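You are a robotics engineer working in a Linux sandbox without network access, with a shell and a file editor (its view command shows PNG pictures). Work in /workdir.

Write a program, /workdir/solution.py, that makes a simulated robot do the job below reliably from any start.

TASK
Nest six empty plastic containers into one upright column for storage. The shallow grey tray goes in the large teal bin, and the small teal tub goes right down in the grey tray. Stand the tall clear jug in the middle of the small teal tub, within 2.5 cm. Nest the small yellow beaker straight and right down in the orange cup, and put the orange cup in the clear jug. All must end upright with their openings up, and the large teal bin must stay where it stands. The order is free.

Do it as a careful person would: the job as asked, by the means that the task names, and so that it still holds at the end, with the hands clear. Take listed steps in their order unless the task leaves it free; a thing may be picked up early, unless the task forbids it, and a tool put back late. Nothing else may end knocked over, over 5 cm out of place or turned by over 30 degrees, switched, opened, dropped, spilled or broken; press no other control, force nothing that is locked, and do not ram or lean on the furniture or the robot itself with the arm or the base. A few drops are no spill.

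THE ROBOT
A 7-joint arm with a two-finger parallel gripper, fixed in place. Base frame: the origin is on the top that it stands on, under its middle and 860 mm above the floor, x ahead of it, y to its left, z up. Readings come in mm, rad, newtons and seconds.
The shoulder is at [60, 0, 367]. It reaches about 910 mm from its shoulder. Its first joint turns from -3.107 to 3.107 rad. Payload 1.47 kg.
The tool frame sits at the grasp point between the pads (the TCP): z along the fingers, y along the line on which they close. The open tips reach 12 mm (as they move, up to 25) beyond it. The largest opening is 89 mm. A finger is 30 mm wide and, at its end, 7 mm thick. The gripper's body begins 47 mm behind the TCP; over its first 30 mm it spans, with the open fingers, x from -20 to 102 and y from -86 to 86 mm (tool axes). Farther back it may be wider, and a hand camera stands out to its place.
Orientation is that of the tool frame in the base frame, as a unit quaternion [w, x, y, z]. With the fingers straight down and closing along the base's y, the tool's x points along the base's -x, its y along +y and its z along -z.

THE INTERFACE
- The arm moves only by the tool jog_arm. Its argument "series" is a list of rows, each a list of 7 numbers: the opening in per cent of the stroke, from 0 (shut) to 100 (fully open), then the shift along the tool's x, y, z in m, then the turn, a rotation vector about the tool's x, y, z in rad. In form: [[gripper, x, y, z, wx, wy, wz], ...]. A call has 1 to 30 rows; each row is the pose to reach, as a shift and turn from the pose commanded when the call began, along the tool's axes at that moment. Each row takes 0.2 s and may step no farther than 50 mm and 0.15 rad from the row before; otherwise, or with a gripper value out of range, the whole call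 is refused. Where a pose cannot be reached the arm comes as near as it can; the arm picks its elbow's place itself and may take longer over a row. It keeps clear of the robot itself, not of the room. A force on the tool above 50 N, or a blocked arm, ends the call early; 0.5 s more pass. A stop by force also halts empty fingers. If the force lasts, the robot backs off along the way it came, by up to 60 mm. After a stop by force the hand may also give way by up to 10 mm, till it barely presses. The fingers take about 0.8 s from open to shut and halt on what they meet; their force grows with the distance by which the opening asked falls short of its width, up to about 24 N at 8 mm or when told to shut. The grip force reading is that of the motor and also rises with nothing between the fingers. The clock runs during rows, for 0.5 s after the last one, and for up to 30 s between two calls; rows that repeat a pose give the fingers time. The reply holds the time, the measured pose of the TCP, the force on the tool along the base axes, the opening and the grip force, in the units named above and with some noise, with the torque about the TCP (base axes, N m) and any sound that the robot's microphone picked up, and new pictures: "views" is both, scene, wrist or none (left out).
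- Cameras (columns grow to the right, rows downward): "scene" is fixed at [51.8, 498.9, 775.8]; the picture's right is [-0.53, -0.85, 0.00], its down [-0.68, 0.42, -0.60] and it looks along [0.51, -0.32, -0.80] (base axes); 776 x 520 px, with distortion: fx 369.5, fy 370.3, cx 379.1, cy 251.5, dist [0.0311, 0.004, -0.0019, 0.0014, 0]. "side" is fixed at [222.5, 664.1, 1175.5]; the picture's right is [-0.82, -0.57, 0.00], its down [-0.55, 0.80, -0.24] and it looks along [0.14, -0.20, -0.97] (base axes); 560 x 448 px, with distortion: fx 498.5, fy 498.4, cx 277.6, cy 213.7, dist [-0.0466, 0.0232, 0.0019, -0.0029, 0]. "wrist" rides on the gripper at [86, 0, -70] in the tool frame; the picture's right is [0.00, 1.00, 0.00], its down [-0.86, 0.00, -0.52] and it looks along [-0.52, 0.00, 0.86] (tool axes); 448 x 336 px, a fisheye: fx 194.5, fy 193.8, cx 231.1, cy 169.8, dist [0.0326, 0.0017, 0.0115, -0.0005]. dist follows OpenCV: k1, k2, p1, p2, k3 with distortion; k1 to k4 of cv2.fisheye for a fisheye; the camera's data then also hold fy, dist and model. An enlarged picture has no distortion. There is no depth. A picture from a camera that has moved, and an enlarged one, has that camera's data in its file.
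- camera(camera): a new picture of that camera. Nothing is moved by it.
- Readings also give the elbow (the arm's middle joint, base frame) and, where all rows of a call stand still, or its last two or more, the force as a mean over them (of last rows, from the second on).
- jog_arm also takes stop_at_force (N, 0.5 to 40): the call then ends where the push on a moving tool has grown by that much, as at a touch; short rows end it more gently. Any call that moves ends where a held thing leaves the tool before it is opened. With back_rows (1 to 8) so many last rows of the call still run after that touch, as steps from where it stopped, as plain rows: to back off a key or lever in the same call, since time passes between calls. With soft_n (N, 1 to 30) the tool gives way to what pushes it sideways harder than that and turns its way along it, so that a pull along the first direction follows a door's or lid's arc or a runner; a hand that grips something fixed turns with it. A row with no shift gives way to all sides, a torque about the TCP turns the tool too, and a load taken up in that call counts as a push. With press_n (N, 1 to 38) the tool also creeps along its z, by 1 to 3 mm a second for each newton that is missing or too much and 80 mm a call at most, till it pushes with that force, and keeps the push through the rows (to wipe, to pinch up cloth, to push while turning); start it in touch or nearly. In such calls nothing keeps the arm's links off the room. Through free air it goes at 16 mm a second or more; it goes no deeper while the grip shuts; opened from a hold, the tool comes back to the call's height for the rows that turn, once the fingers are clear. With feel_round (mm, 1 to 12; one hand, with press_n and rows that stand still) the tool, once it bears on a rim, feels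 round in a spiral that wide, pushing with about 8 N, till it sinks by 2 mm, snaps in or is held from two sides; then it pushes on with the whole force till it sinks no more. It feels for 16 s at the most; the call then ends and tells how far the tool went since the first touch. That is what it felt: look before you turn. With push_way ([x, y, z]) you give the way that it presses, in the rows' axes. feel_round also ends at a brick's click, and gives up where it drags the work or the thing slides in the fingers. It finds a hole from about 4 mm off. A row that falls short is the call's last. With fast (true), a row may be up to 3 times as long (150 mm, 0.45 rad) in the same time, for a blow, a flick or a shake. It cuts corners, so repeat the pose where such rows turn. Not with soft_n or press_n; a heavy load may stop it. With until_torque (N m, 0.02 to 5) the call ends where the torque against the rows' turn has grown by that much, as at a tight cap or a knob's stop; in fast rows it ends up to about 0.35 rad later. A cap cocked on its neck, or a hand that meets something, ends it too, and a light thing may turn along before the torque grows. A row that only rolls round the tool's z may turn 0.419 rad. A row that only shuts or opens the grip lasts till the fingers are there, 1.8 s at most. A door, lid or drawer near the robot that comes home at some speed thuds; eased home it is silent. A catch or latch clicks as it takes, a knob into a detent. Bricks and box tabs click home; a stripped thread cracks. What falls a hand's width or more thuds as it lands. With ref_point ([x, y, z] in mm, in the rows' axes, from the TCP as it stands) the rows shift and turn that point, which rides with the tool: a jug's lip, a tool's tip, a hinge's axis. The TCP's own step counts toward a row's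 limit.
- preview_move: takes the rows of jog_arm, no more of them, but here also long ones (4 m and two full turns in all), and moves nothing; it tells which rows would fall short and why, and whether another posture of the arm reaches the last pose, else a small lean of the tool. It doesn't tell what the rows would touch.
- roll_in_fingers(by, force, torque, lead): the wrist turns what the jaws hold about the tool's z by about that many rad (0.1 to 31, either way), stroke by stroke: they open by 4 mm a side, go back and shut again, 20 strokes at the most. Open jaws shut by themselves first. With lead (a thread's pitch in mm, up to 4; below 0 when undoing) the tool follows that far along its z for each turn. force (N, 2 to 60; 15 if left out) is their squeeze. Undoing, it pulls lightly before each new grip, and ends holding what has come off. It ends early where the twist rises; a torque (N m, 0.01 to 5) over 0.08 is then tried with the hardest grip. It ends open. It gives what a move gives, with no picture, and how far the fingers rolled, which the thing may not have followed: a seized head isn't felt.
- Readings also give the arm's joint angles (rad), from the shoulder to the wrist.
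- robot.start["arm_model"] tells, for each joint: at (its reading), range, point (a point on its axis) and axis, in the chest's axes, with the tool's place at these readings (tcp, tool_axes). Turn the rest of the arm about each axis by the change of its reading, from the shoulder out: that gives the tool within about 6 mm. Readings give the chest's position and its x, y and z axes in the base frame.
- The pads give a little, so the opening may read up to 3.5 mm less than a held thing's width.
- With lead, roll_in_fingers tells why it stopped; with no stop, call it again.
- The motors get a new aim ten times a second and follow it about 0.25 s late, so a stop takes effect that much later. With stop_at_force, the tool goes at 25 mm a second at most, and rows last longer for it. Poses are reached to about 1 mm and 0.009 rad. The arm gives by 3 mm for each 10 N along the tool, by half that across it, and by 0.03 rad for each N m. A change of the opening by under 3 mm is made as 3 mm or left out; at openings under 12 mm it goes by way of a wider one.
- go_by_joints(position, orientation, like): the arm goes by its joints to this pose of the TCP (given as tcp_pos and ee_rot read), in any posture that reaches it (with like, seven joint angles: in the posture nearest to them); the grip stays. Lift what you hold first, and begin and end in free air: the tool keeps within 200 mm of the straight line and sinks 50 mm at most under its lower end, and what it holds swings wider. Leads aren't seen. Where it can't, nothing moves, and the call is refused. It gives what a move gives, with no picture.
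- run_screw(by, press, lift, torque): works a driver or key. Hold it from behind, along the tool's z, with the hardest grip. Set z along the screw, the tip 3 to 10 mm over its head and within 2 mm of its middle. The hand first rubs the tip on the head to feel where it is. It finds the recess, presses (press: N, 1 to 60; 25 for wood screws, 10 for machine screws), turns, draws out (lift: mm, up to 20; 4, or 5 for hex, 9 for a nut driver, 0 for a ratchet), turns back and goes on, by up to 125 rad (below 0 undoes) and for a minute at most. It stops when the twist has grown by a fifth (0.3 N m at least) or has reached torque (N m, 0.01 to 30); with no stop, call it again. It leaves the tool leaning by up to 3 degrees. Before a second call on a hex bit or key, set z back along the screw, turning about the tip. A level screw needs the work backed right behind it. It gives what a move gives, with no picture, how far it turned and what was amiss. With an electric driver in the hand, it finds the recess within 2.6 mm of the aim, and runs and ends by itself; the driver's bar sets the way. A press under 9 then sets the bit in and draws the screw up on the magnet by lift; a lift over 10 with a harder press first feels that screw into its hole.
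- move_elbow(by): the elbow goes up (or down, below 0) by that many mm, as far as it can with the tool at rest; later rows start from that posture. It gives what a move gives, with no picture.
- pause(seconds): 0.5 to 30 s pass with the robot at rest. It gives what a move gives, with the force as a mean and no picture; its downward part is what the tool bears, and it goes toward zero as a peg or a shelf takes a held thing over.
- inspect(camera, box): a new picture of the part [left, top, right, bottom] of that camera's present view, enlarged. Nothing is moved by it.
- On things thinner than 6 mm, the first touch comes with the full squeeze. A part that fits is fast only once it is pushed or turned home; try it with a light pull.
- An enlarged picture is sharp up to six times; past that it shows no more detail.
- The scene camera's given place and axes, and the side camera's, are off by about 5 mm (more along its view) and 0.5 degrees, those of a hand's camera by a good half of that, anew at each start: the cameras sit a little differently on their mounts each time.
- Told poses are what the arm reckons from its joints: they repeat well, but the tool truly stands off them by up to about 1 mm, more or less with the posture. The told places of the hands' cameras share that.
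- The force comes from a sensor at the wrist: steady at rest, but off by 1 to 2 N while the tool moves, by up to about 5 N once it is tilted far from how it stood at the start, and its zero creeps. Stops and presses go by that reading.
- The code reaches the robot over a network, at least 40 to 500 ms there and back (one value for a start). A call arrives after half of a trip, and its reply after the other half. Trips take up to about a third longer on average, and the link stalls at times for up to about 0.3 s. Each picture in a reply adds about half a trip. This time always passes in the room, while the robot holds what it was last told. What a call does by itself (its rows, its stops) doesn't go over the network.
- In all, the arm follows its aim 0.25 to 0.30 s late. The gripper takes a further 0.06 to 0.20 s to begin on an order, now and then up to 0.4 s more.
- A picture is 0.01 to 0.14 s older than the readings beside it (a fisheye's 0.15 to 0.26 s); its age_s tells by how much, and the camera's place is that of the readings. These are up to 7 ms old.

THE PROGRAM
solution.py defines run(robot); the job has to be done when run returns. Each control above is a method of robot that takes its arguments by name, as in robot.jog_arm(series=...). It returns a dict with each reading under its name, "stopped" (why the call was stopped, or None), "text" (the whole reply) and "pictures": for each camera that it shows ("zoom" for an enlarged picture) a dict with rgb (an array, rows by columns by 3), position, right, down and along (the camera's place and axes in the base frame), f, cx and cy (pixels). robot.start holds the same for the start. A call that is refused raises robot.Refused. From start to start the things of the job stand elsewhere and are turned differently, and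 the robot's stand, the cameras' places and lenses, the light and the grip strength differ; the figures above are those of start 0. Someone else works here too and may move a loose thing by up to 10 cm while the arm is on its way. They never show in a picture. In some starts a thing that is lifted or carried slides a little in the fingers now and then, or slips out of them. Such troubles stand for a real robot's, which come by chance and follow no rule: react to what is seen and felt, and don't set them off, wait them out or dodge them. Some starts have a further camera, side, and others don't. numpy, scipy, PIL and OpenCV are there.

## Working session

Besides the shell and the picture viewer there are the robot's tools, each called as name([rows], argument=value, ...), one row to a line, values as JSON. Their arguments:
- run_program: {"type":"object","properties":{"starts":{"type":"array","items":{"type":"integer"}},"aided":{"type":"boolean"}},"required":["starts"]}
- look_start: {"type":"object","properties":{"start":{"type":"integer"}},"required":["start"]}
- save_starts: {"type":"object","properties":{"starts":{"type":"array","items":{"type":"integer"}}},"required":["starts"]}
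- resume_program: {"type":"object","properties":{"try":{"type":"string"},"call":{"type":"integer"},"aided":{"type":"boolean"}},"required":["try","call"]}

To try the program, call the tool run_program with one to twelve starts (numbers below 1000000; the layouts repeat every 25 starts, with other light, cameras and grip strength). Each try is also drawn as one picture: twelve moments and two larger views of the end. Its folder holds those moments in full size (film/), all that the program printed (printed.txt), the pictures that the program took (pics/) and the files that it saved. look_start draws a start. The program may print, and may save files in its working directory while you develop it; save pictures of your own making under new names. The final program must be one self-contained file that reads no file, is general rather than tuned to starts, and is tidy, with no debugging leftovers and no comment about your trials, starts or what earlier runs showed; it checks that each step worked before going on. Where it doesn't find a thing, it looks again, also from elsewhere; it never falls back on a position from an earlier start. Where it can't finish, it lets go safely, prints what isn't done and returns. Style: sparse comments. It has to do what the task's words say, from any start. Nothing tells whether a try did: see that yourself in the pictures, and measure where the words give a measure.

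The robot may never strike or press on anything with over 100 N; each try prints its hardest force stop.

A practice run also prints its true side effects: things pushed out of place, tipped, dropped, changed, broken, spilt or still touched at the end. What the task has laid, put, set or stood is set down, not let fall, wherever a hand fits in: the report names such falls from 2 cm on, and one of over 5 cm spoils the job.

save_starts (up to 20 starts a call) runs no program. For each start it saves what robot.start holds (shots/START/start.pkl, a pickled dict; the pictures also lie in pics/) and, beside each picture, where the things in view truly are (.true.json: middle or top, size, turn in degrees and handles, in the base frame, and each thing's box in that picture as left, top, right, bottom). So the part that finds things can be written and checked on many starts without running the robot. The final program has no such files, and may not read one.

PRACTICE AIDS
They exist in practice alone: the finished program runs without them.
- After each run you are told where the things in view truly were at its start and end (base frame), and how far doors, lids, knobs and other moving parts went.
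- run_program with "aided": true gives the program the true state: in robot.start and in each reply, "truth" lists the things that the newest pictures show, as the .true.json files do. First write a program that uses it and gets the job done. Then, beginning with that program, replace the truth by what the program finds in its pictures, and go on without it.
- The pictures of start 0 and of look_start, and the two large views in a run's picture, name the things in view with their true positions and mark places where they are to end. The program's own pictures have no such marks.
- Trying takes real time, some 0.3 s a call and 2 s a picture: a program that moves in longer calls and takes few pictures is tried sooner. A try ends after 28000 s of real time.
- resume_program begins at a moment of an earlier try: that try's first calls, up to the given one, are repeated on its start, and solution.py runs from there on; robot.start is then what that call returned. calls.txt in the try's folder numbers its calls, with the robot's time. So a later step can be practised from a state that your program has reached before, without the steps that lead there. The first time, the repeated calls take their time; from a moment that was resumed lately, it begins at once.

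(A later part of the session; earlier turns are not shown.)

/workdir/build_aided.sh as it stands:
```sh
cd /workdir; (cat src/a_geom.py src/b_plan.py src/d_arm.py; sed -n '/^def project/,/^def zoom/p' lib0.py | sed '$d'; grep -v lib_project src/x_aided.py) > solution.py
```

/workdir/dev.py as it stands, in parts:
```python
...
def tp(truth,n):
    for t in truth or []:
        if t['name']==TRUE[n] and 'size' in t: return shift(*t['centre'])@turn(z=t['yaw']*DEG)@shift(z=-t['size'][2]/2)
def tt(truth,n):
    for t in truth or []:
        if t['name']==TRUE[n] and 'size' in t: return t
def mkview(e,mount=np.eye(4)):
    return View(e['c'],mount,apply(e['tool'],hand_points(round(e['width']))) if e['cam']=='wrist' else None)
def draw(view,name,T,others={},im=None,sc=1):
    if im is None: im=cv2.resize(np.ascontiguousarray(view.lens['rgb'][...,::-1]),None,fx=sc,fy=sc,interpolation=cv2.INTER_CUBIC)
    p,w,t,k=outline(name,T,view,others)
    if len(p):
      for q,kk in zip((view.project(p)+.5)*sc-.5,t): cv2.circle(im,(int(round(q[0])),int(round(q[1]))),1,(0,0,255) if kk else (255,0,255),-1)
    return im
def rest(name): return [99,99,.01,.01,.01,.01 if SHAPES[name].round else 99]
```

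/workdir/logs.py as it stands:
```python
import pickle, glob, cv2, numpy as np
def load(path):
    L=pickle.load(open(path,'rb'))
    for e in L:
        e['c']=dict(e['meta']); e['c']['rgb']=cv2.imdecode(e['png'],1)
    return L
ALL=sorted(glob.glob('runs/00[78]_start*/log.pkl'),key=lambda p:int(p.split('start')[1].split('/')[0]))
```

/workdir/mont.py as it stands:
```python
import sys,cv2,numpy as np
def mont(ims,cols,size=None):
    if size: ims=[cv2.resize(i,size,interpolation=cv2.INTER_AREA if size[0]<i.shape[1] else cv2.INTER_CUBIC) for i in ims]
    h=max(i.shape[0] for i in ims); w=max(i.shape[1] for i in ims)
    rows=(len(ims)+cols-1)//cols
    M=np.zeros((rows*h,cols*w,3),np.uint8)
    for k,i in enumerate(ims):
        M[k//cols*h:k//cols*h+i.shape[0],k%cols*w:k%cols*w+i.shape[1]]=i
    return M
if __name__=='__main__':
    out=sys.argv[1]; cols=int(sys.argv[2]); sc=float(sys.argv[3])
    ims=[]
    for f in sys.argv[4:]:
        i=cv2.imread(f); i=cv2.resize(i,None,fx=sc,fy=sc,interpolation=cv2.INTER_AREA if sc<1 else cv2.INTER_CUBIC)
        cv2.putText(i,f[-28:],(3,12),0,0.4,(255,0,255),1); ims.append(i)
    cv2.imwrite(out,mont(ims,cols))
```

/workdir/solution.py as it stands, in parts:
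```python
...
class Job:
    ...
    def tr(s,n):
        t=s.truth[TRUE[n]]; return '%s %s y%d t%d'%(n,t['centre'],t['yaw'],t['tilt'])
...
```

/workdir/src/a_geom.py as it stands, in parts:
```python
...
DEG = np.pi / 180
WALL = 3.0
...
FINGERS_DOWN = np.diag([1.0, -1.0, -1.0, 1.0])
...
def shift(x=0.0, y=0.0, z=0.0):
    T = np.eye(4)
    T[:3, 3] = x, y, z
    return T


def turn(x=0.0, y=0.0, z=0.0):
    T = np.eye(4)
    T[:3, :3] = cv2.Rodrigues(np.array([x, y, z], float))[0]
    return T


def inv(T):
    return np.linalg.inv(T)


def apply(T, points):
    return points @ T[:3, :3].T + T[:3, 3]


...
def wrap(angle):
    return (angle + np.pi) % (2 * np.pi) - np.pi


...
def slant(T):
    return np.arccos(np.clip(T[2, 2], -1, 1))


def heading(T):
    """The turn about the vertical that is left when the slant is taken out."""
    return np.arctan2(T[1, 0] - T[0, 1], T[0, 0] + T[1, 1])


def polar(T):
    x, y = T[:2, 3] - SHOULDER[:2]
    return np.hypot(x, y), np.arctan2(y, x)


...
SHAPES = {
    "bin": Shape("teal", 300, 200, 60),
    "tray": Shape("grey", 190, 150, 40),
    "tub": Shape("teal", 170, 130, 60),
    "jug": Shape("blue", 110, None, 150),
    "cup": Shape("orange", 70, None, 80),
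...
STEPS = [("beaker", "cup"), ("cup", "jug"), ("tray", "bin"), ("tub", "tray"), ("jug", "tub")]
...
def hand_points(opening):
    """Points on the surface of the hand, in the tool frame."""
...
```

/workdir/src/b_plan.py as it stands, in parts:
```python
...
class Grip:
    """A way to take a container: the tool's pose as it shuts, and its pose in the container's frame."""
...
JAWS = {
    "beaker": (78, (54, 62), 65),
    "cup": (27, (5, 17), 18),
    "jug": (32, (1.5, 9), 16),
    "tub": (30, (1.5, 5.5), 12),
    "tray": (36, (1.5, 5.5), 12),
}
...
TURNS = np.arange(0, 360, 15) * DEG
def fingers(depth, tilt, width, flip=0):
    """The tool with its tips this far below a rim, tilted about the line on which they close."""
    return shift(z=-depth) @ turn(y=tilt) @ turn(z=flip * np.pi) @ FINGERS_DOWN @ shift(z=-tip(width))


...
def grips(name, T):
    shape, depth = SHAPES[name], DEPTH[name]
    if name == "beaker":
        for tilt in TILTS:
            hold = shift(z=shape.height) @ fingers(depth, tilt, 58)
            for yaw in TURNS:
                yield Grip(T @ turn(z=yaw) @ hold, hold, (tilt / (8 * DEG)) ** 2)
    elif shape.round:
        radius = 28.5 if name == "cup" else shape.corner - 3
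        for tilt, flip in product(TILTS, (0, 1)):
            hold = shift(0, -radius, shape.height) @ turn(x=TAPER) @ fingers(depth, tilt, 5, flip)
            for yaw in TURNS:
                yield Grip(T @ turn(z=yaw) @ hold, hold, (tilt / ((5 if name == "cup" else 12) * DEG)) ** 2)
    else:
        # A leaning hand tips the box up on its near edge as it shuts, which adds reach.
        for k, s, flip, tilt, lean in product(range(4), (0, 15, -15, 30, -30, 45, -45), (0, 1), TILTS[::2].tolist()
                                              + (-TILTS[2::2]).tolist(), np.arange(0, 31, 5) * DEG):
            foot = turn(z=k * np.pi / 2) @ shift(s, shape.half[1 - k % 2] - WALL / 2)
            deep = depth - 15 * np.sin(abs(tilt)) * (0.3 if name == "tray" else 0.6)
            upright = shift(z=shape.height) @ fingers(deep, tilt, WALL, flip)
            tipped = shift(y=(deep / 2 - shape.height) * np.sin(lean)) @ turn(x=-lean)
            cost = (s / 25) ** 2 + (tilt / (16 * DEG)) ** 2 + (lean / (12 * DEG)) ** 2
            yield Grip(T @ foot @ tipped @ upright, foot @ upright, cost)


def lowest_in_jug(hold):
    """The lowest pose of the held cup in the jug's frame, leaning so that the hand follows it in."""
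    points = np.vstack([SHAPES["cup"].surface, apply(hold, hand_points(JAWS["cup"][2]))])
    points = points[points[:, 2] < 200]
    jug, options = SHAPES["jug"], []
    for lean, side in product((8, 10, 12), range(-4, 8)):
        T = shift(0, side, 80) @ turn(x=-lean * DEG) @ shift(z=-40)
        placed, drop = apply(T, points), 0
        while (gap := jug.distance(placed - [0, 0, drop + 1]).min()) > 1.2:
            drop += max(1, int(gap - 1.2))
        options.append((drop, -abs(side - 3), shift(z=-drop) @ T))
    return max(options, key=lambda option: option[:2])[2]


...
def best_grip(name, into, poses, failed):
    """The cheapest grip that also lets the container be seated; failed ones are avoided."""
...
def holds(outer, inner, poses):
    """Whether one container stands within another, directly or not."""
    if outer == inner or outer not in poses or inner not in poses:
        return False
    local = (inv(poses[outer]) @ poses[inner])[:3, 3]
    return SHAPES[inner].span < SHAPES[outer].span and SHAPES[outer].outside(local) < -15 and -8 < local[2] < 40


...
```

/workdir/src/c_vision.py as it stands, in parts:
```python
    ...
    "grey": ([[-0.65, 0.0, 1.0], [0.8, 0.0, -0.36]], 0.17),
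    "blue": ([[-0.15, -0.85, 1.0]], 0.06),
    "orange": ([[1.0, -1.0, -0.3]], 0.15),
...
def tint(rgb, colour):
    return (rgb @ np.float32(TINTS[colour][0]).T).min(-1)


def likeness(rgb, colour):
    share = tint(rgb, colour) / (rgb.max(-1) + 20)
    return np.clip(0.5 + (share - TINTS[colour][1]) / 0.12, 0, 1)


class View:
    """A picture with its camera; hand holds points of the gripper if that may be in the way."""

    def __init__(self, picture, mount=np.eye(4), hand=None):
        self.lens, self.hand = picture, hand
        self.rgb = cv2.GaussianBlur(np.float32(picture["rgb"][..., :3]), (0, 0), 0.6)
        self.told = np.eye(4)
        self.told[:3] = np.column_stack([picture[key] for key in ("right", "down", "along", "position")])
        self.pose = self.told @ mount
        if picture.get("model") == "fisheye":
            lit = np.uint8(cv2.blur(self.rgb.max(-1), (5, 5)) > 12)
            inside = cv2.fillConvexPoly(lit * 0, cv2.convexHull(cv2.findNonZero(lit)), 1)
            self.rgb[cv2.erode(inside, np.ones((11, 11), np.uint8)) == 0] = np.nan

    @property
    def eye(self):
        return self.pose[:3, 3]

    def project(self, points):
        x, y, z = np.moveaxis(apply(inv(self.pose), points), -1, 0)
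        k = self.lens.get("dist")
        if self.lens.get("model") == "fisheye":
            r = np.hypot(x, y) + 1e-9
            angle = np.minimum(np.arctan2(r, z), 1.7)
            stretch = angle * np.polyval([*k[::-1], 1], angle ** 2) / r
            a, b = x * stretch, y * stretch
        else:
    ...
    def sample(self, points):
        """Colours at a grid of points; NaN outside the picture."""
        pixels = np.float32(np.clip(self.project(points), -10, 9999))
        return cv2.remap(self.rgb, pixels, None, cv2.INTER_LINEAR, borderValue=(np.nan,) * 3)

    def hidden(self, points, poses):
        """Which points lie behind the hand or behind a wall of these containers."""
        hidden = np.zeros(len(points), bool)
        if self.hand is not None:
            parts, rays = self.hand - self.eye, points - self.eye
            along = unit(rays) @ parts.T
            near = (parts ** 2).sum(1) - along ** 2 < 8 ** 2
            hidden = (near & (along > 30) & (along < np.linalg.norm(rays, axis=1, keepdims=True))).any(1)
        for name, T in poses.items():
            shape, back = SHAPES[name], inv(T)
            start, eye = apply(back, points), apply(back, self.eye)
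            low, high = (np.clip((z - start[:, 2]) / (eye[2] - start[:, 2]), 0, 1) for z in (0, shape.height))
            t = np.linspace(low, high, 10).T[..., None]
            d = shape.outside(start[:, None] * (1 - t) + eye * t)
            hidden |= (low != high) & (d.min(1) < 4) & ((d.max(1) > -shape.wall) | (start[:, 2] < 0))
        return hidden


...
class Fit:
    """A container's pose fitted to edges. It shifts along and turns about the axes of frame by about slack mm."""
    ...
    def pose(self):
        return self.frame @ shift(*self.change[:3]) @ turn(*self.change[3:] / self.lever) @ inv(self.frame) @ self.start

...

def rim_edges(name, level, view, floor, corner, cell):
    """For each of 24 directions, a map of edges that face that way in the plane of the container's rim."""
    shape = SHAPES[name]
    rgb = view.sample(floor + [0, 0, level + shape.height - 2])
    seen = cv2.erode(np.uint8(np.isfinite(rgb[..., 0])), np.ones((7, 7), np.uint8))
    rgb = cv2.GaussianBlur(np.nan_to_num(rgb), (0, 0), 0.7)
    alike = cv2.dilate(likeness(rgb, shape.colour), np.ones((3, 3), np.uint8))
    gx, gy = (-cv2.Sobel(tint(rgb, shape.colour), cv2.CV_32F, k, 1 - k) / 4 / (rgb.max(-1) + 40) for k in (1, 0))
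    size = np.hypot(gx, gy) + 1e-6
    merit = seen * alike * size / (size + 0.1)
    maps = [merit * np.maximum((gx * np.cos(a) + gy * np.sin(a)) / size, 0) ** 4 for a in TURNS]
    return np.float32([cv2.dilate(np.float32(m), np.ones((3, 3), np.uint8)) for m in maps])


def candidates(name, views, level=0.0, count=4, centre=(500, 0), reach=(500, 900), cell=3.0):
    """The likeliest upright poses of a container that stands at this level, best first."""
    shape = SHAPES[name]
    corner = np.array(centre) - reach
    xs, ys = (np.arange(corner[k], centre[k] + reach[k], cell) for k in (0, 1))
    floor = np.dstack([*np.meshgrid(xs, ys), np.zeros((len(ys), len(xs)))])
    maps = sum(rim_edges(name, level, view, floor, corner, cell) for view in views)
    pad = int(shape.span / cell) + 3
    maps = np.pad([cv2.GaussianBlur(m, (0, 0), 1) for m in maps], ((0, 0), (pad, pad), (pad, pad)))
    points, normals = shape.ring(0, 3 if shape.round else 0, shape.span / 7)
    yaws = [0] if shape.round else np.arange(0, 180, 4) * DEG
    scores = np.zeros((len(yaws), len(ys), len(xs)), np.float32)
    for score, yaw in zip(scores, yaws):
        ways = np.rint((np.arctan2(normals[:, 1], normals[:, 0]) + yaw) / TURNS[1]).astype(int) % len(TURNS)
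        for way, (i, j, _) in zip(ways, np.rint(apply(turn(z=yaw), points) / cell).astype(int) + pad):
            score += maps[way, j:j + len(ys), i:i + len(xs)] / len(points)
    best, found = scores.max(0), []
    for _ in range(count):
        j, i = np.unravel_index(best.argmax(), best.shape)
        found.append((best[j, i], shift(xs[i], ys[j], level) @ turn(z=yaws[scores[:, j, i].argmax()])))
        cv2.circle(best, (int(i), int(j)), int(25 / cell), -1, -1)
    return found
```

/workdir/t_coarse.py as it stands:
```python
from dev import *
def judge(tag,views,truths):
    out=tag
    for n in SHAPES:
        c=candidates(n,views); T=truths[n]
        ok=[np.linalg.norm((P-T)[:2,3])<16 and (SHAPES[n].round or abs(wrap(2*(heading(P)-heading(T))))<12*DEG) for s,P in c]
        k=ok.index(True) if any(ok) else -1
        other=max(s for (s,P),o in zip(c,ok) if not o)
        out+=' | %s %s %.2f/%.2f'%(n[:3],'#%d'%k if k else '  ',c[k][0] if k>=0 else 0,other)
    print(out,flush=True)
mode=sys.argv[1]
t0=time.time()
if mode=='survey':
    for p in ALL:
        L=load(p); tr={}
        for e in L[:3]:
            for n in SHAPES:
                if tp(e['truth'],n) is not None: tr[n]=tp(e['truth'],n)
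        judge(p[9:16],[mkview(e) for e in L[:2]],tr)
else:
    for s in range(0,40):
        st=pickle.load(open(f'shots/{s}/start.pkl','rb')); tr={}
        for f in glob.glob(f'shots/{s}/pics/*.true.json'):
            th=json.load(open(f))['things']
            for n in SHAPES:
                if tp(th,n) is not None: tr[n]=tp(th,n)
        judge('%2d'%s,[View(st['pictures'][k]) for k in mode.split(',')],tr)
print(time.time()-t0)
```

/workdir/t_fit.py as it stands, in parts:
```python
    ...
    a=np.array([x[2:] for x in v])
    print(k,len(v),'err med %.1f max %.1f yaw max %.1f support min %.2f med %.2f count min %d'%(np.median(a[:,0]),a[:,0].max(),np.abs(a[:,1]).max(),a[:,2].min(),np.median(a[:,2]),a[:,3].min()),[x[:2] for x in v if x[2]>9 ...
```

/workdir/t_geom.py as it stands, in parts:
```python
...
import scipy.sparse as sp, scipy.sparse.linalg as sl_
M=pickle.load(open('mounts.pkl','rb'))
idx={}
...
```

View /workdir/v/a.png

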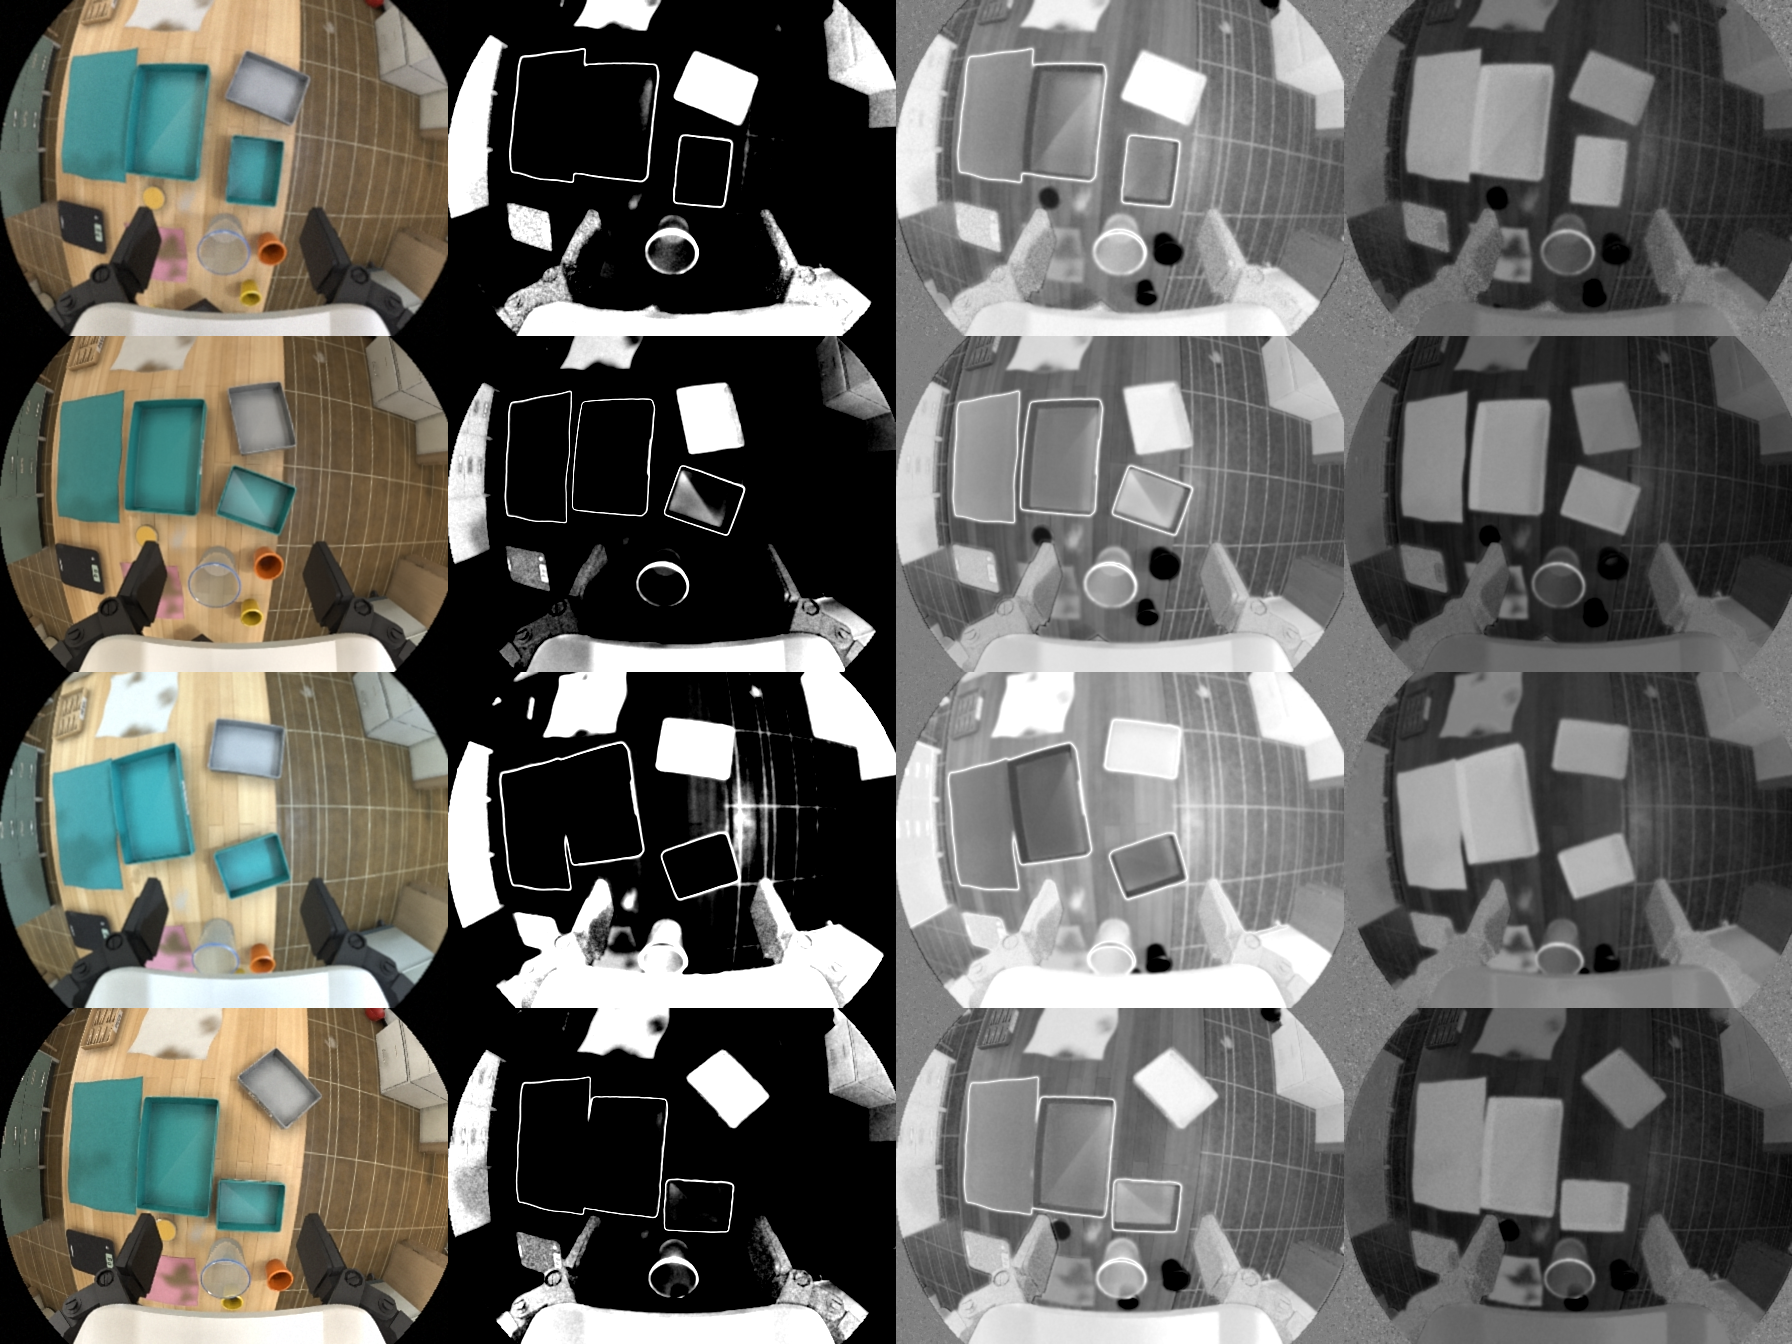

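```bash
cd /workdir && python3 - <<'EOF'
s=open('src/c_vision.py').read()
a=s.index("def rim_edges"); b=s.index("def candidates")
s=s[:a]+'''def rim_edges(name, view, plane):
    """For each of TURNS, a map of the edges of the container's colour that face that way in this plane."""
    colour, small, large = SHAPES[name].colour, np.ones((3, 3), np.uint8), np.ones((7, 7), np.uint8)
    rgb = view.sample(plane)
    gate = cv2.erode(np.float32(np.isfinite(rgb[..., 0])), large)
    rgb = cv2.GaussianBlur(np.nan_to_num(rgb), (0, 0), 0.7)
    shade = tint(rgb, colour)
    if name == "jug":
        shade = 2 * cv2.morphologyEx(shade, cv2.MORPH_TOPHAT, large)
    else:
        gate *= cv2.dilate(cv2.erode(likeness(rgb, colour), small), large)
    gx, gy = (-cv2.Sobel(shade, cv2.CV_32F, k, 1 - k) / 4 / (rgb.max(-1) + 40) for k in (1, 0))
    size = np.hypot(gx, gy) + 1e-6
    merit = gate * size / (size + 0.1)
    facing = (np.maximum((gx * c + gy * s) / size, 0) for c, s in np.float32([np.cos(TURNS), np.sin(TURNS)]).T)
    return np.array([cv2.dilate(merit * (f * f) * (f * f), small) for f in facing])


'''+s[b:]
s=s.replace('''    corner = np.array(centre) - reach
    xs, ys = (np.arange(corner[k], centre[k] + reach[k], cell) for k in (0, 1))
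    floor = np.dstack([*np.meshgrid(xs, ys), np.zeros((len(ys), len(xs)))])
    maps = sum(rim_edges(name, level, view, floor, corner, cell) for view in views)''','''    xs, ys = (np.arange(c - r, c + r, cell) for c, r in zip(centre, reach))
    plane = np.dstack([*np.meshgrid(xs, ys), np.full((len(ys), len(xs)), level + shape.height - 2)])
    maps = sum(rim_edges(name, view, plane) for view in views)''')
a=s.index("class View"); b=s.index("    @property\n    def eye")
s=s[:a]+'''class View:
    """A picture with its camera. What lies outside the lens or behind these points of the hand is NaN."""

    def __init__(self, picture, mount=np.eye(4), hand=np.zeros((0, 3))):
        self.lens = picture
        self.told = np.eye(4)
        self.told[:3] = np.column_stack([picture[key] for key in ("right", "down", "along", "position")])
        self.pose = self.told @ mount
        self.rgb = cv2.GaussianBlur(np.float32(picture["rgb"][..., :3]), (0, 0), 0.6)
        shown = np.ones(self.rgb.shape[:2], np.uint8)
        if picture.get("model") == "fisheye":
            lit = cv2.findNonZero(np.uint8(cv2.blur(self.rgb.max(-1), (5, 5)) > 12))
            shown = cv2.erode(cv2.fillConvexPoly(shown * 0, cv2.convexHull(lit), 1), np.ones((11, 11), np.uint8))
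        hand = hand[(hand - self.eye) @ self.pose[:3, 2] > 30]
        for (u, v), distance in zip(self.project(hand), np.linalg.norm(hand - self.eye, axis=1)):
            cv2.circle(shown, (int(u), int(v)), int(6 * picture["f"] / distance), 0, -1)
        self.rgb[shown == 0] = np.nan

'''+s[b:]
a=s.index('        """Which points lie behind the hand'); b=s.index("        for name, T in poses.items():\n            shape, back")
s=s[:a]+'''        """Which points lie behind a wall or the floor of these containers."""
        hidden = np.zeros(len(points), bool)
'''+s[b:]
open('src/c_vision.py','w').write(s)
s=open('dev.py').read()
s=s.replace("if e['cam']=='wrist' else None)","if e['cam']=='wrist' else np.zeros((0,3)))")
s+='''
def startview(st,k):
    w,x,y,z=st['ee_rot']; T=shift(*st['tcp_pos']); T[:3,:3]=Rotation.from_quat([x,y,z,w]).as_matrix()
    return View(st['pictures'][k],np.eye(4),apply(T,hand_points(89)))
'''
open('dev.py','w').write(s)
s=open('t_coarse.py').read().replace("View(st['pictures'][k])","startview(st,k)")
open('t_coarse.py','w').write(s)
EOF
python3 t_coarse.py survey; python3 t_coarse.py scene,wrist | grep '#'; python3 - <<'EOF'
import os; os.chdir('/workdir')
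import sys; sys.path.insert(0,'.')
from dev import *
L=load(ALL[3]); ims=[]
for t in('survey','hover beaker','lifted beaker','lifted cup','over tub','hover jug'):
    e=[e for e in L if e['tag']==t][0]; v=mkview(e); i=e['c']['rgb'][...,::-1].copy(); m=np.isnan(v.rgb[...,0]); i[m]=i[m]*.6+[100,0,100]; ims.append(i)
cv2.imwrite('v/a.png',mont(ims,3))
EOF
```

```text
start0/ | bin    0.79/0.49 | tra    0.51/0.31 | tub    1.18/0.72 | jug    1.24/0.30 | cup    1.06/0.39 | bea    0.57/0.31
start1/ | bin    0.82/0.49 | tra #1 0.49/0.54 | tub    1.34/0.74 | jug    1.15/0.31 | cup    0.95/0.37 | bea    0.54/0.33
start2/ | bin    0.82/0.49 | tra    0.55/0.36 | tub    1.28/0.77 | jug    1.04/0.30 | cup    1.13/0.34 | bea    1.05/0.32
start3/ | bin    0.82/0.46 | tra #1 0.45/0.53 | tub    1.25/0.74 | jug    1.22/0.27 | cup    0.96/0.42 | bea    0.61/0.20
start4/ | bin    0.97/0.57 | tra    0.48/0.29 | tub    1.19/0.83 | jug    1.26/0.30 | cup    1.15/0.32 | bea    0.99/0.29
start5/ | bin    0.85/0.50 | tra    0.50/0.38 | tub    1.22/0.68 | jug    1.17/0.29 | cup    1.12/0.32 | bea    1.06/0.29
start6/ | bin    0.79/0.49 | tra    0.50/0.48 | tub    1.36/0.79 | jug    0.92/0.27 | cup    0.66/0.30 | bea    0.49/0.30
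start7/ | bin    0.82/0.53 | tra    0.49/0.42 | tub    1.17/0.70 | jug    0.92/0.28 | cup    0.96/0.48 | bea    0.49/0.20
start8/ | bin    0.95/0.56 | tra    0.51/0.40 | tub    1.24/0.78 | jug    1.31/0.38 | cup    1.06/0.30 | bea    0.87/0.31
start9/ | bin    0.75/0.45 | tra #1 0.45/0.53 | tub    1.22/0.73 | jug    1.16/0.30 | cup    1.05/0.32 | bea    0.63/0.29
start10 | bin    0.82/0.52 | tra #1 0.47/0.48 | tub    1.37/0.80 | jug    0.91/0.31 | cup    1.05/0.41 | bea    0.47/0.25
start13 | bin    0.87/0.52 | tra    0.43/0.35 | tub    1.45/0.78 | jug    1.25/0.30 | cup    1.00/0.41 | bea    0.64/0.22
13.929169416427612
 1 | bin #-1 0.00/0.48 | tra    0.65/0.57 | tub    0.86/0.74 | jug    1.12/0.35 | cup    1.08/0.34 | bea    1.10/0.35
 3 | bin    0.69/0.53 | tra #1 0.46/0.55 | tub    0.98/0.64 | jug    1.03/0.34 | cup    1.00/0.54 | bea    1.14/0.40
 6 | bin    0.90/0.59 | tra #1 0.61/0.62 | tub    1.08/0.77 | jug    1.18/0.29 | cup    0.99/0.42 | bea    1.03/0.40
 7 | bin #1 0.80/0.88 | tra    0.70/0.46 | tub    1.32/0.81 | jug    1.15/0.36 | cup    1.14/0.41 | bea    1.05/0.53
 9 | bin    0.92/0.64 | tra #3 0.43/0.76 | tub    0.86/0.57 | jug    0.96/0.28 | cup    0.93/0.35 | bea    1.00/0.34
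10 | bin #-1 0.00/0.68 | tra    0.75/0.64 | tub    1.30/0.77 | jug    1.24/0.33 | cup    1.09/0.49 | bea    1.16/0.39
12 | bin    0.70/0.49 | tra #-1 0.00/0.52 | tub    1.08/0.82 | jug    0.93/0.27 | cup    0.89/0.41 | bea    0.97/0.38
14 | bin    0.91/0.63 | tra #3 0.39/0.56 | tub    1.06/0.75 | jug    1.11/0.35 | cup    0.96/0.44 | bea    1.12/0.37
19 | bin #3 0.47/0.86 | tra #-1 0.00/0.47 | tub #-1 0.00/0.81 | jug    0.81/0.61 | cup    0.97/0.39 | bea    0.90/0.38
23 | bin #-1 0.00/0.55 | tra    0.81/0.60 | tub    1.22/0.71 | jug    1.06/0.34 | cup    1.12/0.45 | bea    1.15/0.32
26 | bin    0.99/0.59 | tra #1 0.54/0.65 | tub    1.09/0.77 | jug    1.17/0.38 | cup    0.99/0.53 | bea    1.04/0.44
28 | bin    0.70/0.47 | tra #-1 0.00/0.45 | tub    0.75/0.64 | jug    0.96/0.28 | cup    0.96/0.36 | bea    0.95/0.38
32 | bin #2 0.62/0.96 | tra #1 0.47/0.52 | tub    1.34/0.78 | jug    1.11/0.33 | cup    1.12/0.36 | bea    1.05/0.31
35 | bin    0.87/0.64 | tra #1 0.45/0.52 | tub    1.15/0.82 | jug    1.13/0.31 | cup    1.00/0.42 | bea    0.75/0.34
37 | bin    0.82/0.61 | tra #-1 0.00/0.45 | tub    1.02/0.69 | jug    0.89/0.26 | cup    0.94/0.54 | bea    1.09/0.37
39 | bin #-1 0.00/0.60 | tra    0.73/0.65 | tub    1.21/0.83 | jug    0.87/0.53 | cup    1.09/0.37 | bea    0.64/0.26
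```

View /workdir/v/a.png

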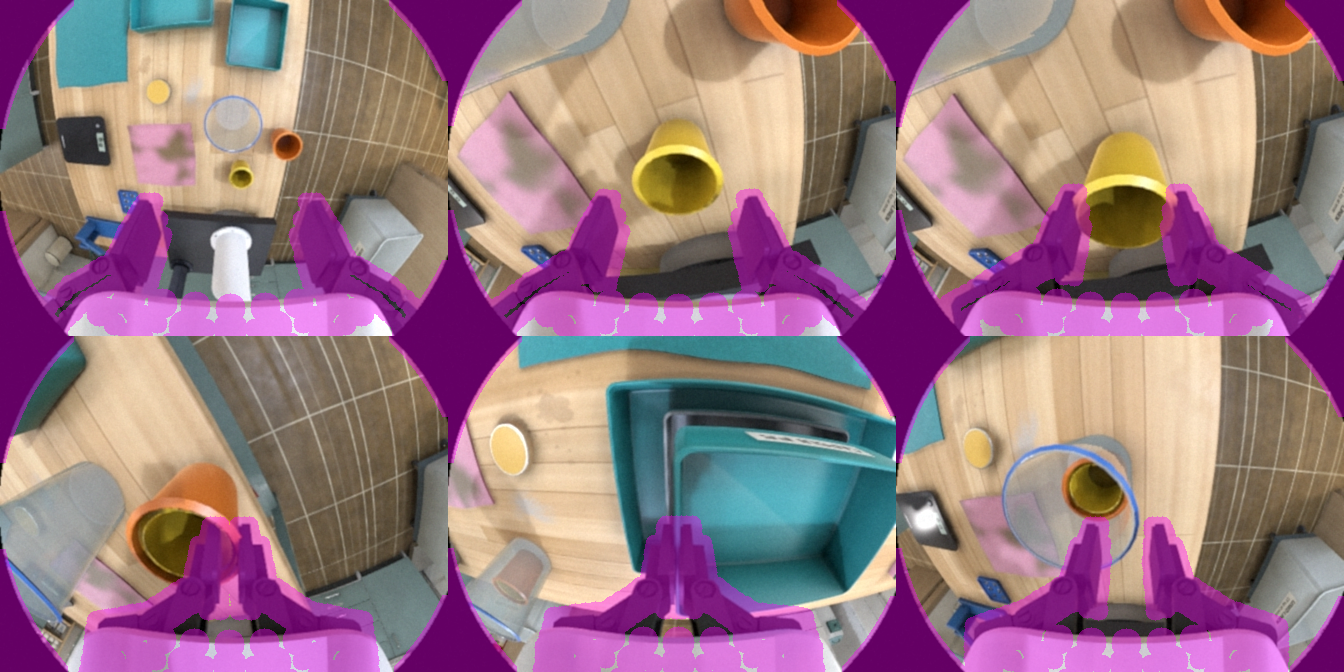

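```bash
cd /workdir && cat > t_coarse2.py <<'EOF'
from dev import *
t0=time.time()
for p in ALL:
    L=load(p); tr={}
    for e in L[:3]:
        for n in SHAPES:
            if tp(e['truth'],n) is not None: tr[n]=tp(e['truth'],n)
    views=[mkview(e) for e in L[:2]]; out=p[9:16]
    for n in SHAPES:
        T=tr[n]; good=[];bad=[]
        for s,P in candidates(n,views+[mkview(L[2])]):
            fs=[]
            for v in views:
                sl=rest(n); sl[2]=5
                fs.append(Fit(n,P,[v],{},P,sl,12))
            f=max(fs,key=lambda f:f.support*f.count)
            ok=np.linalg.norm((f.pose-T)[:2,3])<12 and (SHAPES[n].round or abs(wrap(2*(heading(f.pose)-heading(T))))<8*DEG)
            (good if ok else bad).append((s,f.support))
        out+=' | %s %.2f,%.2f / %.2f,%.2f'%(n[:3],*(good[0] if good else (0,0)),*(max(bad,key=lambda b:b[0]*b[1]) if bad else (0,0)))
    print(out,flush=True)
print(time.time()-t0)
EOF
python3 t_coarse2.py
```

```text
start0/ | bin 1.51,0.67 / 0.80,0.43 | tra 1.02,0.69 / 0.60,0.46 | tub 1.85,0.58 / 1.02,0.46 | jug 1.87,0.34 / 0.00,0.00 | cup 1.63,0.95 / 0.00,0.00 | bea 1.13,0.82 / 0.47,0.21
start1/ | bin 1.13,0.68 / 0.67,0.37 | tra 0.93,0.77 / 0.67,0.54 | tub 1.76,0.74 / 1.09,0.46 | jug 1.61,0.59 / 0.00,0.00 | cup 1.40,0.94 / 0.37,0.11 | bea 0.97,0.95 / 0.41,0.24
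start2/ | bin 1.48,0.72 / 0.86,0.53 | tra 1.03,0.89 / 0.72,0.45 | tub 1.89,0.81 / 1.01,0.49 | jug 1.71,0.89 / 0.46,0.09 | cup 1.63,0.93 / 0.00,0.00 | bea 1.58,1.00 / 0.32,0.19
start3/ | bin 1.13,0.66 / 0.71,0.49 | tra 0.70,0.84 / 0.56,0.56 | tub 1.83,0.67 / 0.93,0.35 | jug 1.72,0.65 / 0.00,0.00 | cup 1.44,0.94 / 0.00,0.00 | bea 1.08,0.79 / 0.36,0.19
start4/ | bin 1.66,0.61 / 0.95,0.34 | tra 0.91,0.65 / 0.55,0.49 | tub 1.44,0.69 / 1.25,0.39 | jug 1.80,0.23 / 0.39,0.06 | cup 1.15,0.99 / 0.00,0.00 | bea 1.39,0.86 / 0.00,0.00
start5/ | bin 1.51,0.65 / 0.82,0.41 | tra 0.93,0.72 / 0.64,0.48 | tub 1.68,0.82 / 1.07,0.35 | jug 1.53,0.67 / 0.00,0.00 | cup 1.39,0.96 / 0.00,0.00 | bea 1.19,0.91 / 0.00,0.00
start6/ | bin 1.18,0.65 / 0.67,0.30 | tra 0.97,0.81 / 0.66,0.56 | tub 2.01,0.78 / 1.18,0.42 | jug 1.48,0.55 / 0.34,0.07 | cup 1.16,0.82 / 0.30,0.00 | bea 1.01,0.79 / 0.00,0.00
start7/ | bin 1.20,0.68 / 0.69,0.39 | tra 0.99,0.72 / 0.60,0.43 | tub 1.78,0.69 / 1.15,0.38 | jug 1.50,0.41 / 0.40,0.08 | cup 1.47,0.94 / 0.00,0.00 | bea 0.98,0.81 / 0.41,0.14
start8/ | bin 1.63,0.63 / 0.94,0.42 | tra 1.01,0.78 / 0.66,0.50 | tub 1.84,0.72 / 1.16,0.45 | jug 1.91,1.00 / 0.00,0.00 | cup 1.62,0.99 / 0.31,0.08 | bea 1.30,0.81 / 0.46,0.20
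start9/ | bin 1.09,0.65 / 0.70,0.25 | tra 0.79,0.72 / 0.60,0.40 | tub 1.79,0.81 / 1.02,0.55 | jug 1.64,0.50 / 0.00,0.00 | cup 1.54,0.96 / 0.41,0.34 | bea 1.10,0.90 / 0.37,0.16
start10 | bin 1.04,0.67 / 0.00,0.00 | tra 0.79,0.79 / 0.62,0.22 | tub 1.77,0.81 / 1.02,0.40 | jug 1.08,0.66 / 0.00,0.00 | cup 1.29,0.95 / 0.00,0.00 | bea 0.75,0.88 / 0.23,0.17
start13 | bin 1.27,0.69 / 0.73,0.41 | tra 0.74,0.65 / 0.52,0.49 | tub 1.88,0.64 / 1.05,0.45 | jug 1.61,0.27 / 0.00,0.00 | cup 1.38,0.97 / 0.00,0.00 | bea 1.05,0.93 / 0.28,0.26
38.476616621017456
```

```bash
cd /workdir && sed -i 's/"blue": (\[\[-0.15, -0.85, 1.0\]\], 0.06)/"blue": ([[-0.15, -0.85, 1.0]], -0.03)/' src/c_vision.py && cat > t_hand.py <<'EOF'
from dev import *
M=pickle.load(open('mounts.pkl','rb')); rng=np.random.default_rng(1)
R={}; ims=[]
INTO=dict(STEPS)
for p in ALL:
    for i,e in enumerate(load(p)):
        w=e['tag'].split()
        if w[0] not in('lifted','over','down') or e['cam']!='wrist': continue
        name=w[1]; t=tt(e['truth'],name)
        if t is None: continue
        T0=e['tool']@shift(rng.uniform(-5,5),0,rng.uniform(-5,5))@turn(y=rng.uniform(-5,5)*DEG)@inv(e['hold'])
        others={n:P for n,P in e['poses'].items() if n!=name and not holds(name,n,e['poses'])}
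        v=mkview(e,M[p]); f=Fit(name,T0,[v],others,e['tool'],[12,1.5,12,2,12,2],12)
        d=(apply(f.pose,np.array([0,0,SHAPES[name].height/2]))-t['centre'])@e['tool'][:3,:3]
        R.setdefault(e['tag'],[]).append((p.split('start')[1][:2],i,*d,slant(f.pose)/DEG-t['tilt'],f.support,f.count))
        if np.linalg.norm(d)>3 and w[0]!='down': 
            im=draw(v,name,f.pose,others); cv2.putText(im,'%s %d %s s%.2f'%(p[9:16],i,d.round(),f.support),(3,14),0,.45,(255,255,255)); ims.append(im)
        if w[0]=='over':
            into=INTO[name]; Tt=tp(e['truth'],into)
            if Tt is None: continue
            ot={n:P for n,P in others.items() if n!=into}; ot[name]=f.pose
            P=Tt@shift(*rng.uniform(-4,4,2)); g=Fit(into,P,[v],ot,P,rest(into),8)
            P2=Tt@shift(*rng.choice([-1,1],2)*rng.uniform(20,50,2)); g2=Fit(into,P2,[v],ot,P2,rest(into),8)
            R.setdefault('target '+into,[]).append((p.split('start')[1][:2],i,*((g.pose-Tt)[:3,3]@e['tool'][:3,:3]),g2.support,g.support,g.count))
for k,v in R.items():
    a=np.array([x[2:] for x in v])
    print('%-14s %d'%(k,len(v)),'mean',a[:,:4].mean(0).round(1),'max',np.abs(a[:,:4]).max(0).round(1),'support min %.2f med %.2f count min %d'%(a[:,4].min(),np.median(a[:,4]),a[:,5].min()))
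if ims: cv2.imwrite('v/a.png',mont(ims[:12],4))
print(len(ims))
EOF
python3 t_hand.py
```

```text
lifted beaker  12 mean [-0.4  0.2  0.8  0.7] max [1.6 1.4 2.3 1.3] support min 0.53 med 0.68 count min 104
over beaker    12 mean [0.8 0.2 0.1 1.1] max [1.3 0.8 0.8 1.9] support min 0.67 med 0.76 count min 103
target cup     12 mean [-0.2 -0.4  0.   0.1] max [0.7 1.3 0.2 0.1] support min 0.65 med 0.81 count min 110
down beaker    12 mean [-0.1  0.6  0.7  1.1] max [4.1 2.  2.8 1.9] support min 0.58 med 0.67 count min 78
lifted cup     12 mean [ 0.2 -0.3  0.2  0.2] max [0.9 1.  1.  0.8] support min 0.69 med 0.92 count min 118
over cup       12 mean [ 0.1 -0.3 -0.2 -0.1] max [0.7 1.1 0.7 0.8] support min 0.68 med 0.92 count min 117
target jug     12 mean [-0.1 -0.2  0.   0.2] max [0.6 0.7 0.1 1. ] support min 1.00 med 1.00 count min 168
down cup       12 mean [ 0.1  0.3  0.7 -0.4] max [6.  1.1 4.5 1.1] support min 0.50 med 0.56 count min 9
lifted tray    11 mean [0.6 0.5 0.4 0.3] max [1.4 1.3 0.9 1.4] support min 0.68 med 0.90 count min 193
over tray      14 mean [ 0.9 -0.1  0.1  0.3] max [3.3 0.8 1.9 3.6] support min 0.63 med 0.87 count min 182
target bin     14 mean [ 0.2 -0.1  0.1  0.1] max [2.4 1.6 1.1 0.2] support min 0.70 med 0.92 count min 69
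down tray      11 mean [ 0.3 -0.2  0.7  0.9] max [3.1 1.  3.8 3.6] support min 0.52 med 0.89 count min 185
lifted tub     12 mean [-0.   0.3  0.8  0. ] max [1.2 0.5 2.  0.8] support min 0.73 med 0.77 count min 208
over tub       15 mean [0.6 0.4 0.1 0.2] max [1.3 2.  2.  1.3] support min 0.59 med 0.86 count min 211
target tray    15 mean [ 0.3 -0.4 -0.   0. ] max [2.8 2.9 0.  0.2] support min 0.00 med 0.90 count min 0
down tub       11 mean [-0.2  0.3  0.2  0.6] max [2.3 2.  1.8 1.4] support min 0.67 med 0.89 count min 211
lifted jug     12 mean [-0.1  0.   0.8  0.7] max [3.2 2.3 2.1 2.2] support min 0.58 med 0.82 count min 154
over jug       14 mean [0.2 0.2 0.6 0.5] max [2.6 2.6 2.  1.1] support min 0.58 med 0.80 count min 153
target tub     14 mean [ 0.5 -0.5  0.   0.2] max [1.3 1.9 0.1 0.4] support min 0.71 med 0.81 count min 166
down jug       12 mean [0.4 0.  0.3 0.6] max [1.9 1.8 1.1 1.5] support min 0.58 med 0.69 count min 152
5
```

View /workdir/v/a.png

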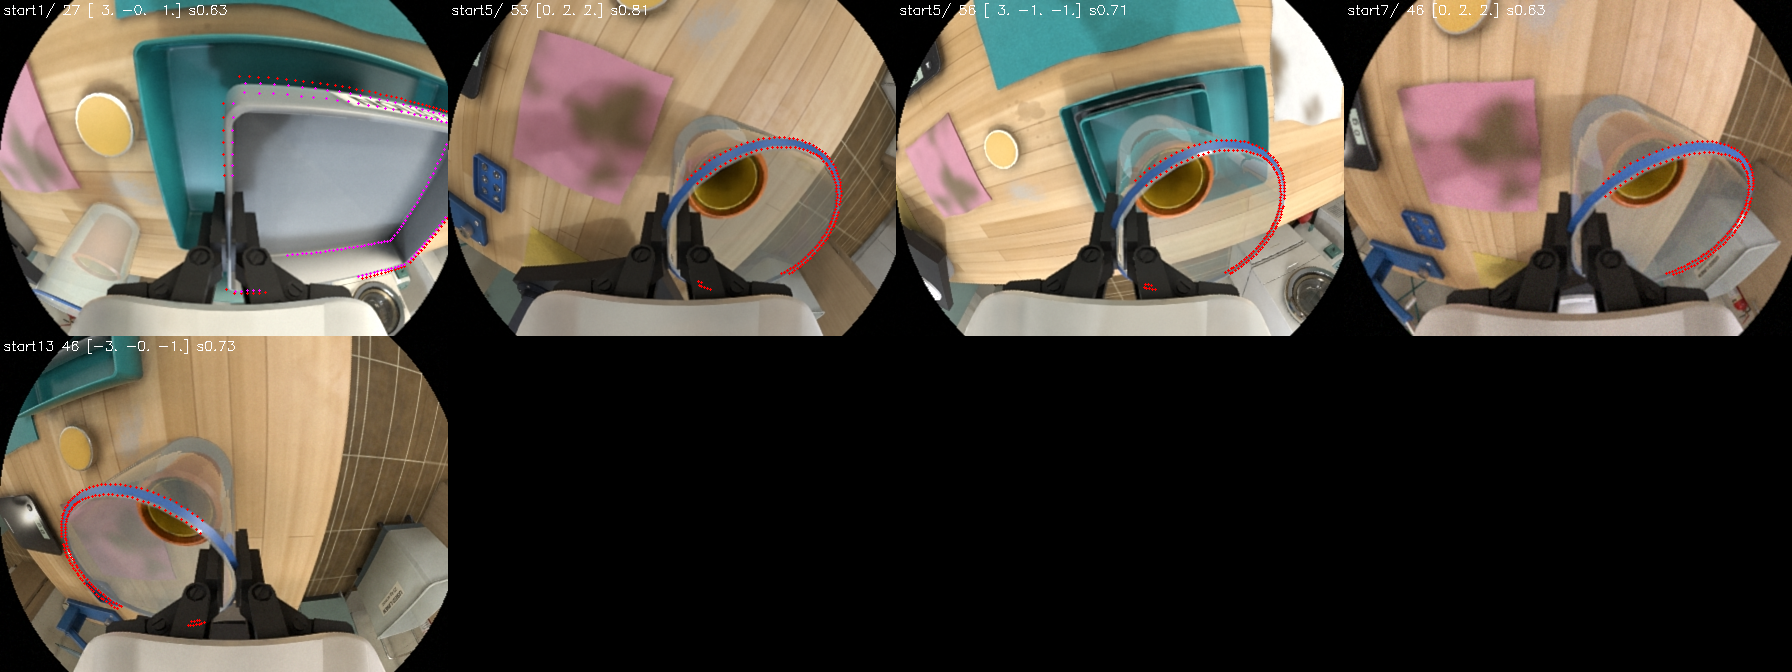

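```bash
cd /workdir && python3 - <<'EOF'
s=open('src/b_plan.py').read()
a=s.index("        # A leaning hand tips"); b=s.index("def lowest_in_jug")
s=s[:a]+'''        # A leaning hand tips the box up on its near edge as it shuts, which adds reach.
        for k, s, flip, tilt, lean in product(range(4), range(-60, 61, 15), (0, 1), np.arange(-42, 43, 7) * DEG,
                                              np.arange(0, 41, 5) * DEG):
            corner = 15 * np.sin(abs(tilt))
            deep = min(depth - corner * (0.3 if name == "tray" else 0.6),
                       shape.height - corner - (4 + (JAWS[name][0] / 2 + 6) * np.sin(lean)) / np.cos(lean))
            if deep < 13 or abs(s) > shape.half[k % 2] - 28:
                continue
            foot = turn(z=k * np.pi / 2) @ shift(s, shape.half[1 - k % 2] - WALL / 2)
            upright = shift(z=shape.height) @ fingers(deep, tilt, WALL, flip)
            tipped = shift(y=(deep / 2 - shape.height) * np.sin(lean)) @ turn(x=-lean)
            cost = (s / 25) ** 2 + (tilt / (16 * DEG)) ** 2 + (lean / (12 * DEG)) ** 2 + ((depth - deep) / 5) ** 2
            yield Grip(T @ foot @ tipped @ upright, foot @ upright, cost)


'''+s[b:]
s=s.replace('"tray": (36, (1.5, 5.5), 12)','"tray": (28, (1.5, 5.5), 12)').replace('"tub": (30,','"tub": (26,')
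open('src/b_plan.py','w').write(s)
EOF
cat > t_reach.py <<'EOF'
from dev import *
L=load(ALL[4]); e=[e for e in L if e['tag']=='look tray'][-1]; poses=dict(e['poses'])
for n in SHAPES: print(n,poses[n][:3,3].round(),'%.0f %.0f'%(polar(poses[n])[0],heading(poses[n])/DEG))
def show(poses):
    t0=time.time(); g=best_grip('tray','bin',poses,[])
    if g is None: return '   none   '
    return 'c%2.0f %2.0f/%2.0f'%(g.cost,slant(g.tool@FINGERS_DOWN)/DEG,slant(g.hold@FINGERS_DOWN)/DEG)
t0=time.time(); print(show(poses),time.time()-t0)
az=polar(poses['tray'])[1]-0.04
for r in (860,880,895,910,925,940):
    out=str(r)
    for yaw in range(0,91,15):
        poses['tray']=shift(60,0,0)@turn(z=az)@shift(r)@turn(z=yaw*DEG); out+=' | '+show(poses)
    print(out,flush=True)
EOF
python3 t_reach.py
```

```text
bin [416. 658.   0.] 748 44
tray [698. 616.   0.] 887 -121
tub [515. 412.   0.] 614 119
jug [318. 345.   0.] 431 104
cup [319. 342.   4.] 429 -109
beaker [319. 342.   8.] 429 73
c 6 26/ 7 1.247762680053711
860 | c 5 20/ 0 | c 4 17/ 7 | c 4 17/14 | c 6 17/14 | c 5 23/21 | c10 20/ 0 | c 5 25/ 0
880 | c 5 25/ 0 | c 6 21/ 7 | c 7 20/14 | c 9 23/21 | c 8 29/21 | c 9 31/ 7 | c 8 30/ 0
895 | c 8 30/ 0 | c 8 28/14 | c 9 28/14 | c11 28/14 | c12 33/14 | c13 36/ 7 | c15 40/ 0
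910 | c11 35/ 0 | c12 33/14 | c12 33/14 | c12 32/21 | c16 33/14 | c20 41/ 7 |    none   
925 |    none    | c18 37/14 | c16 36/21 | c20 40/28 | c22 40/21 |    none    |    none   
940 |    none    |    none    |    none    |    none    |    none    |    none    |    none   
```

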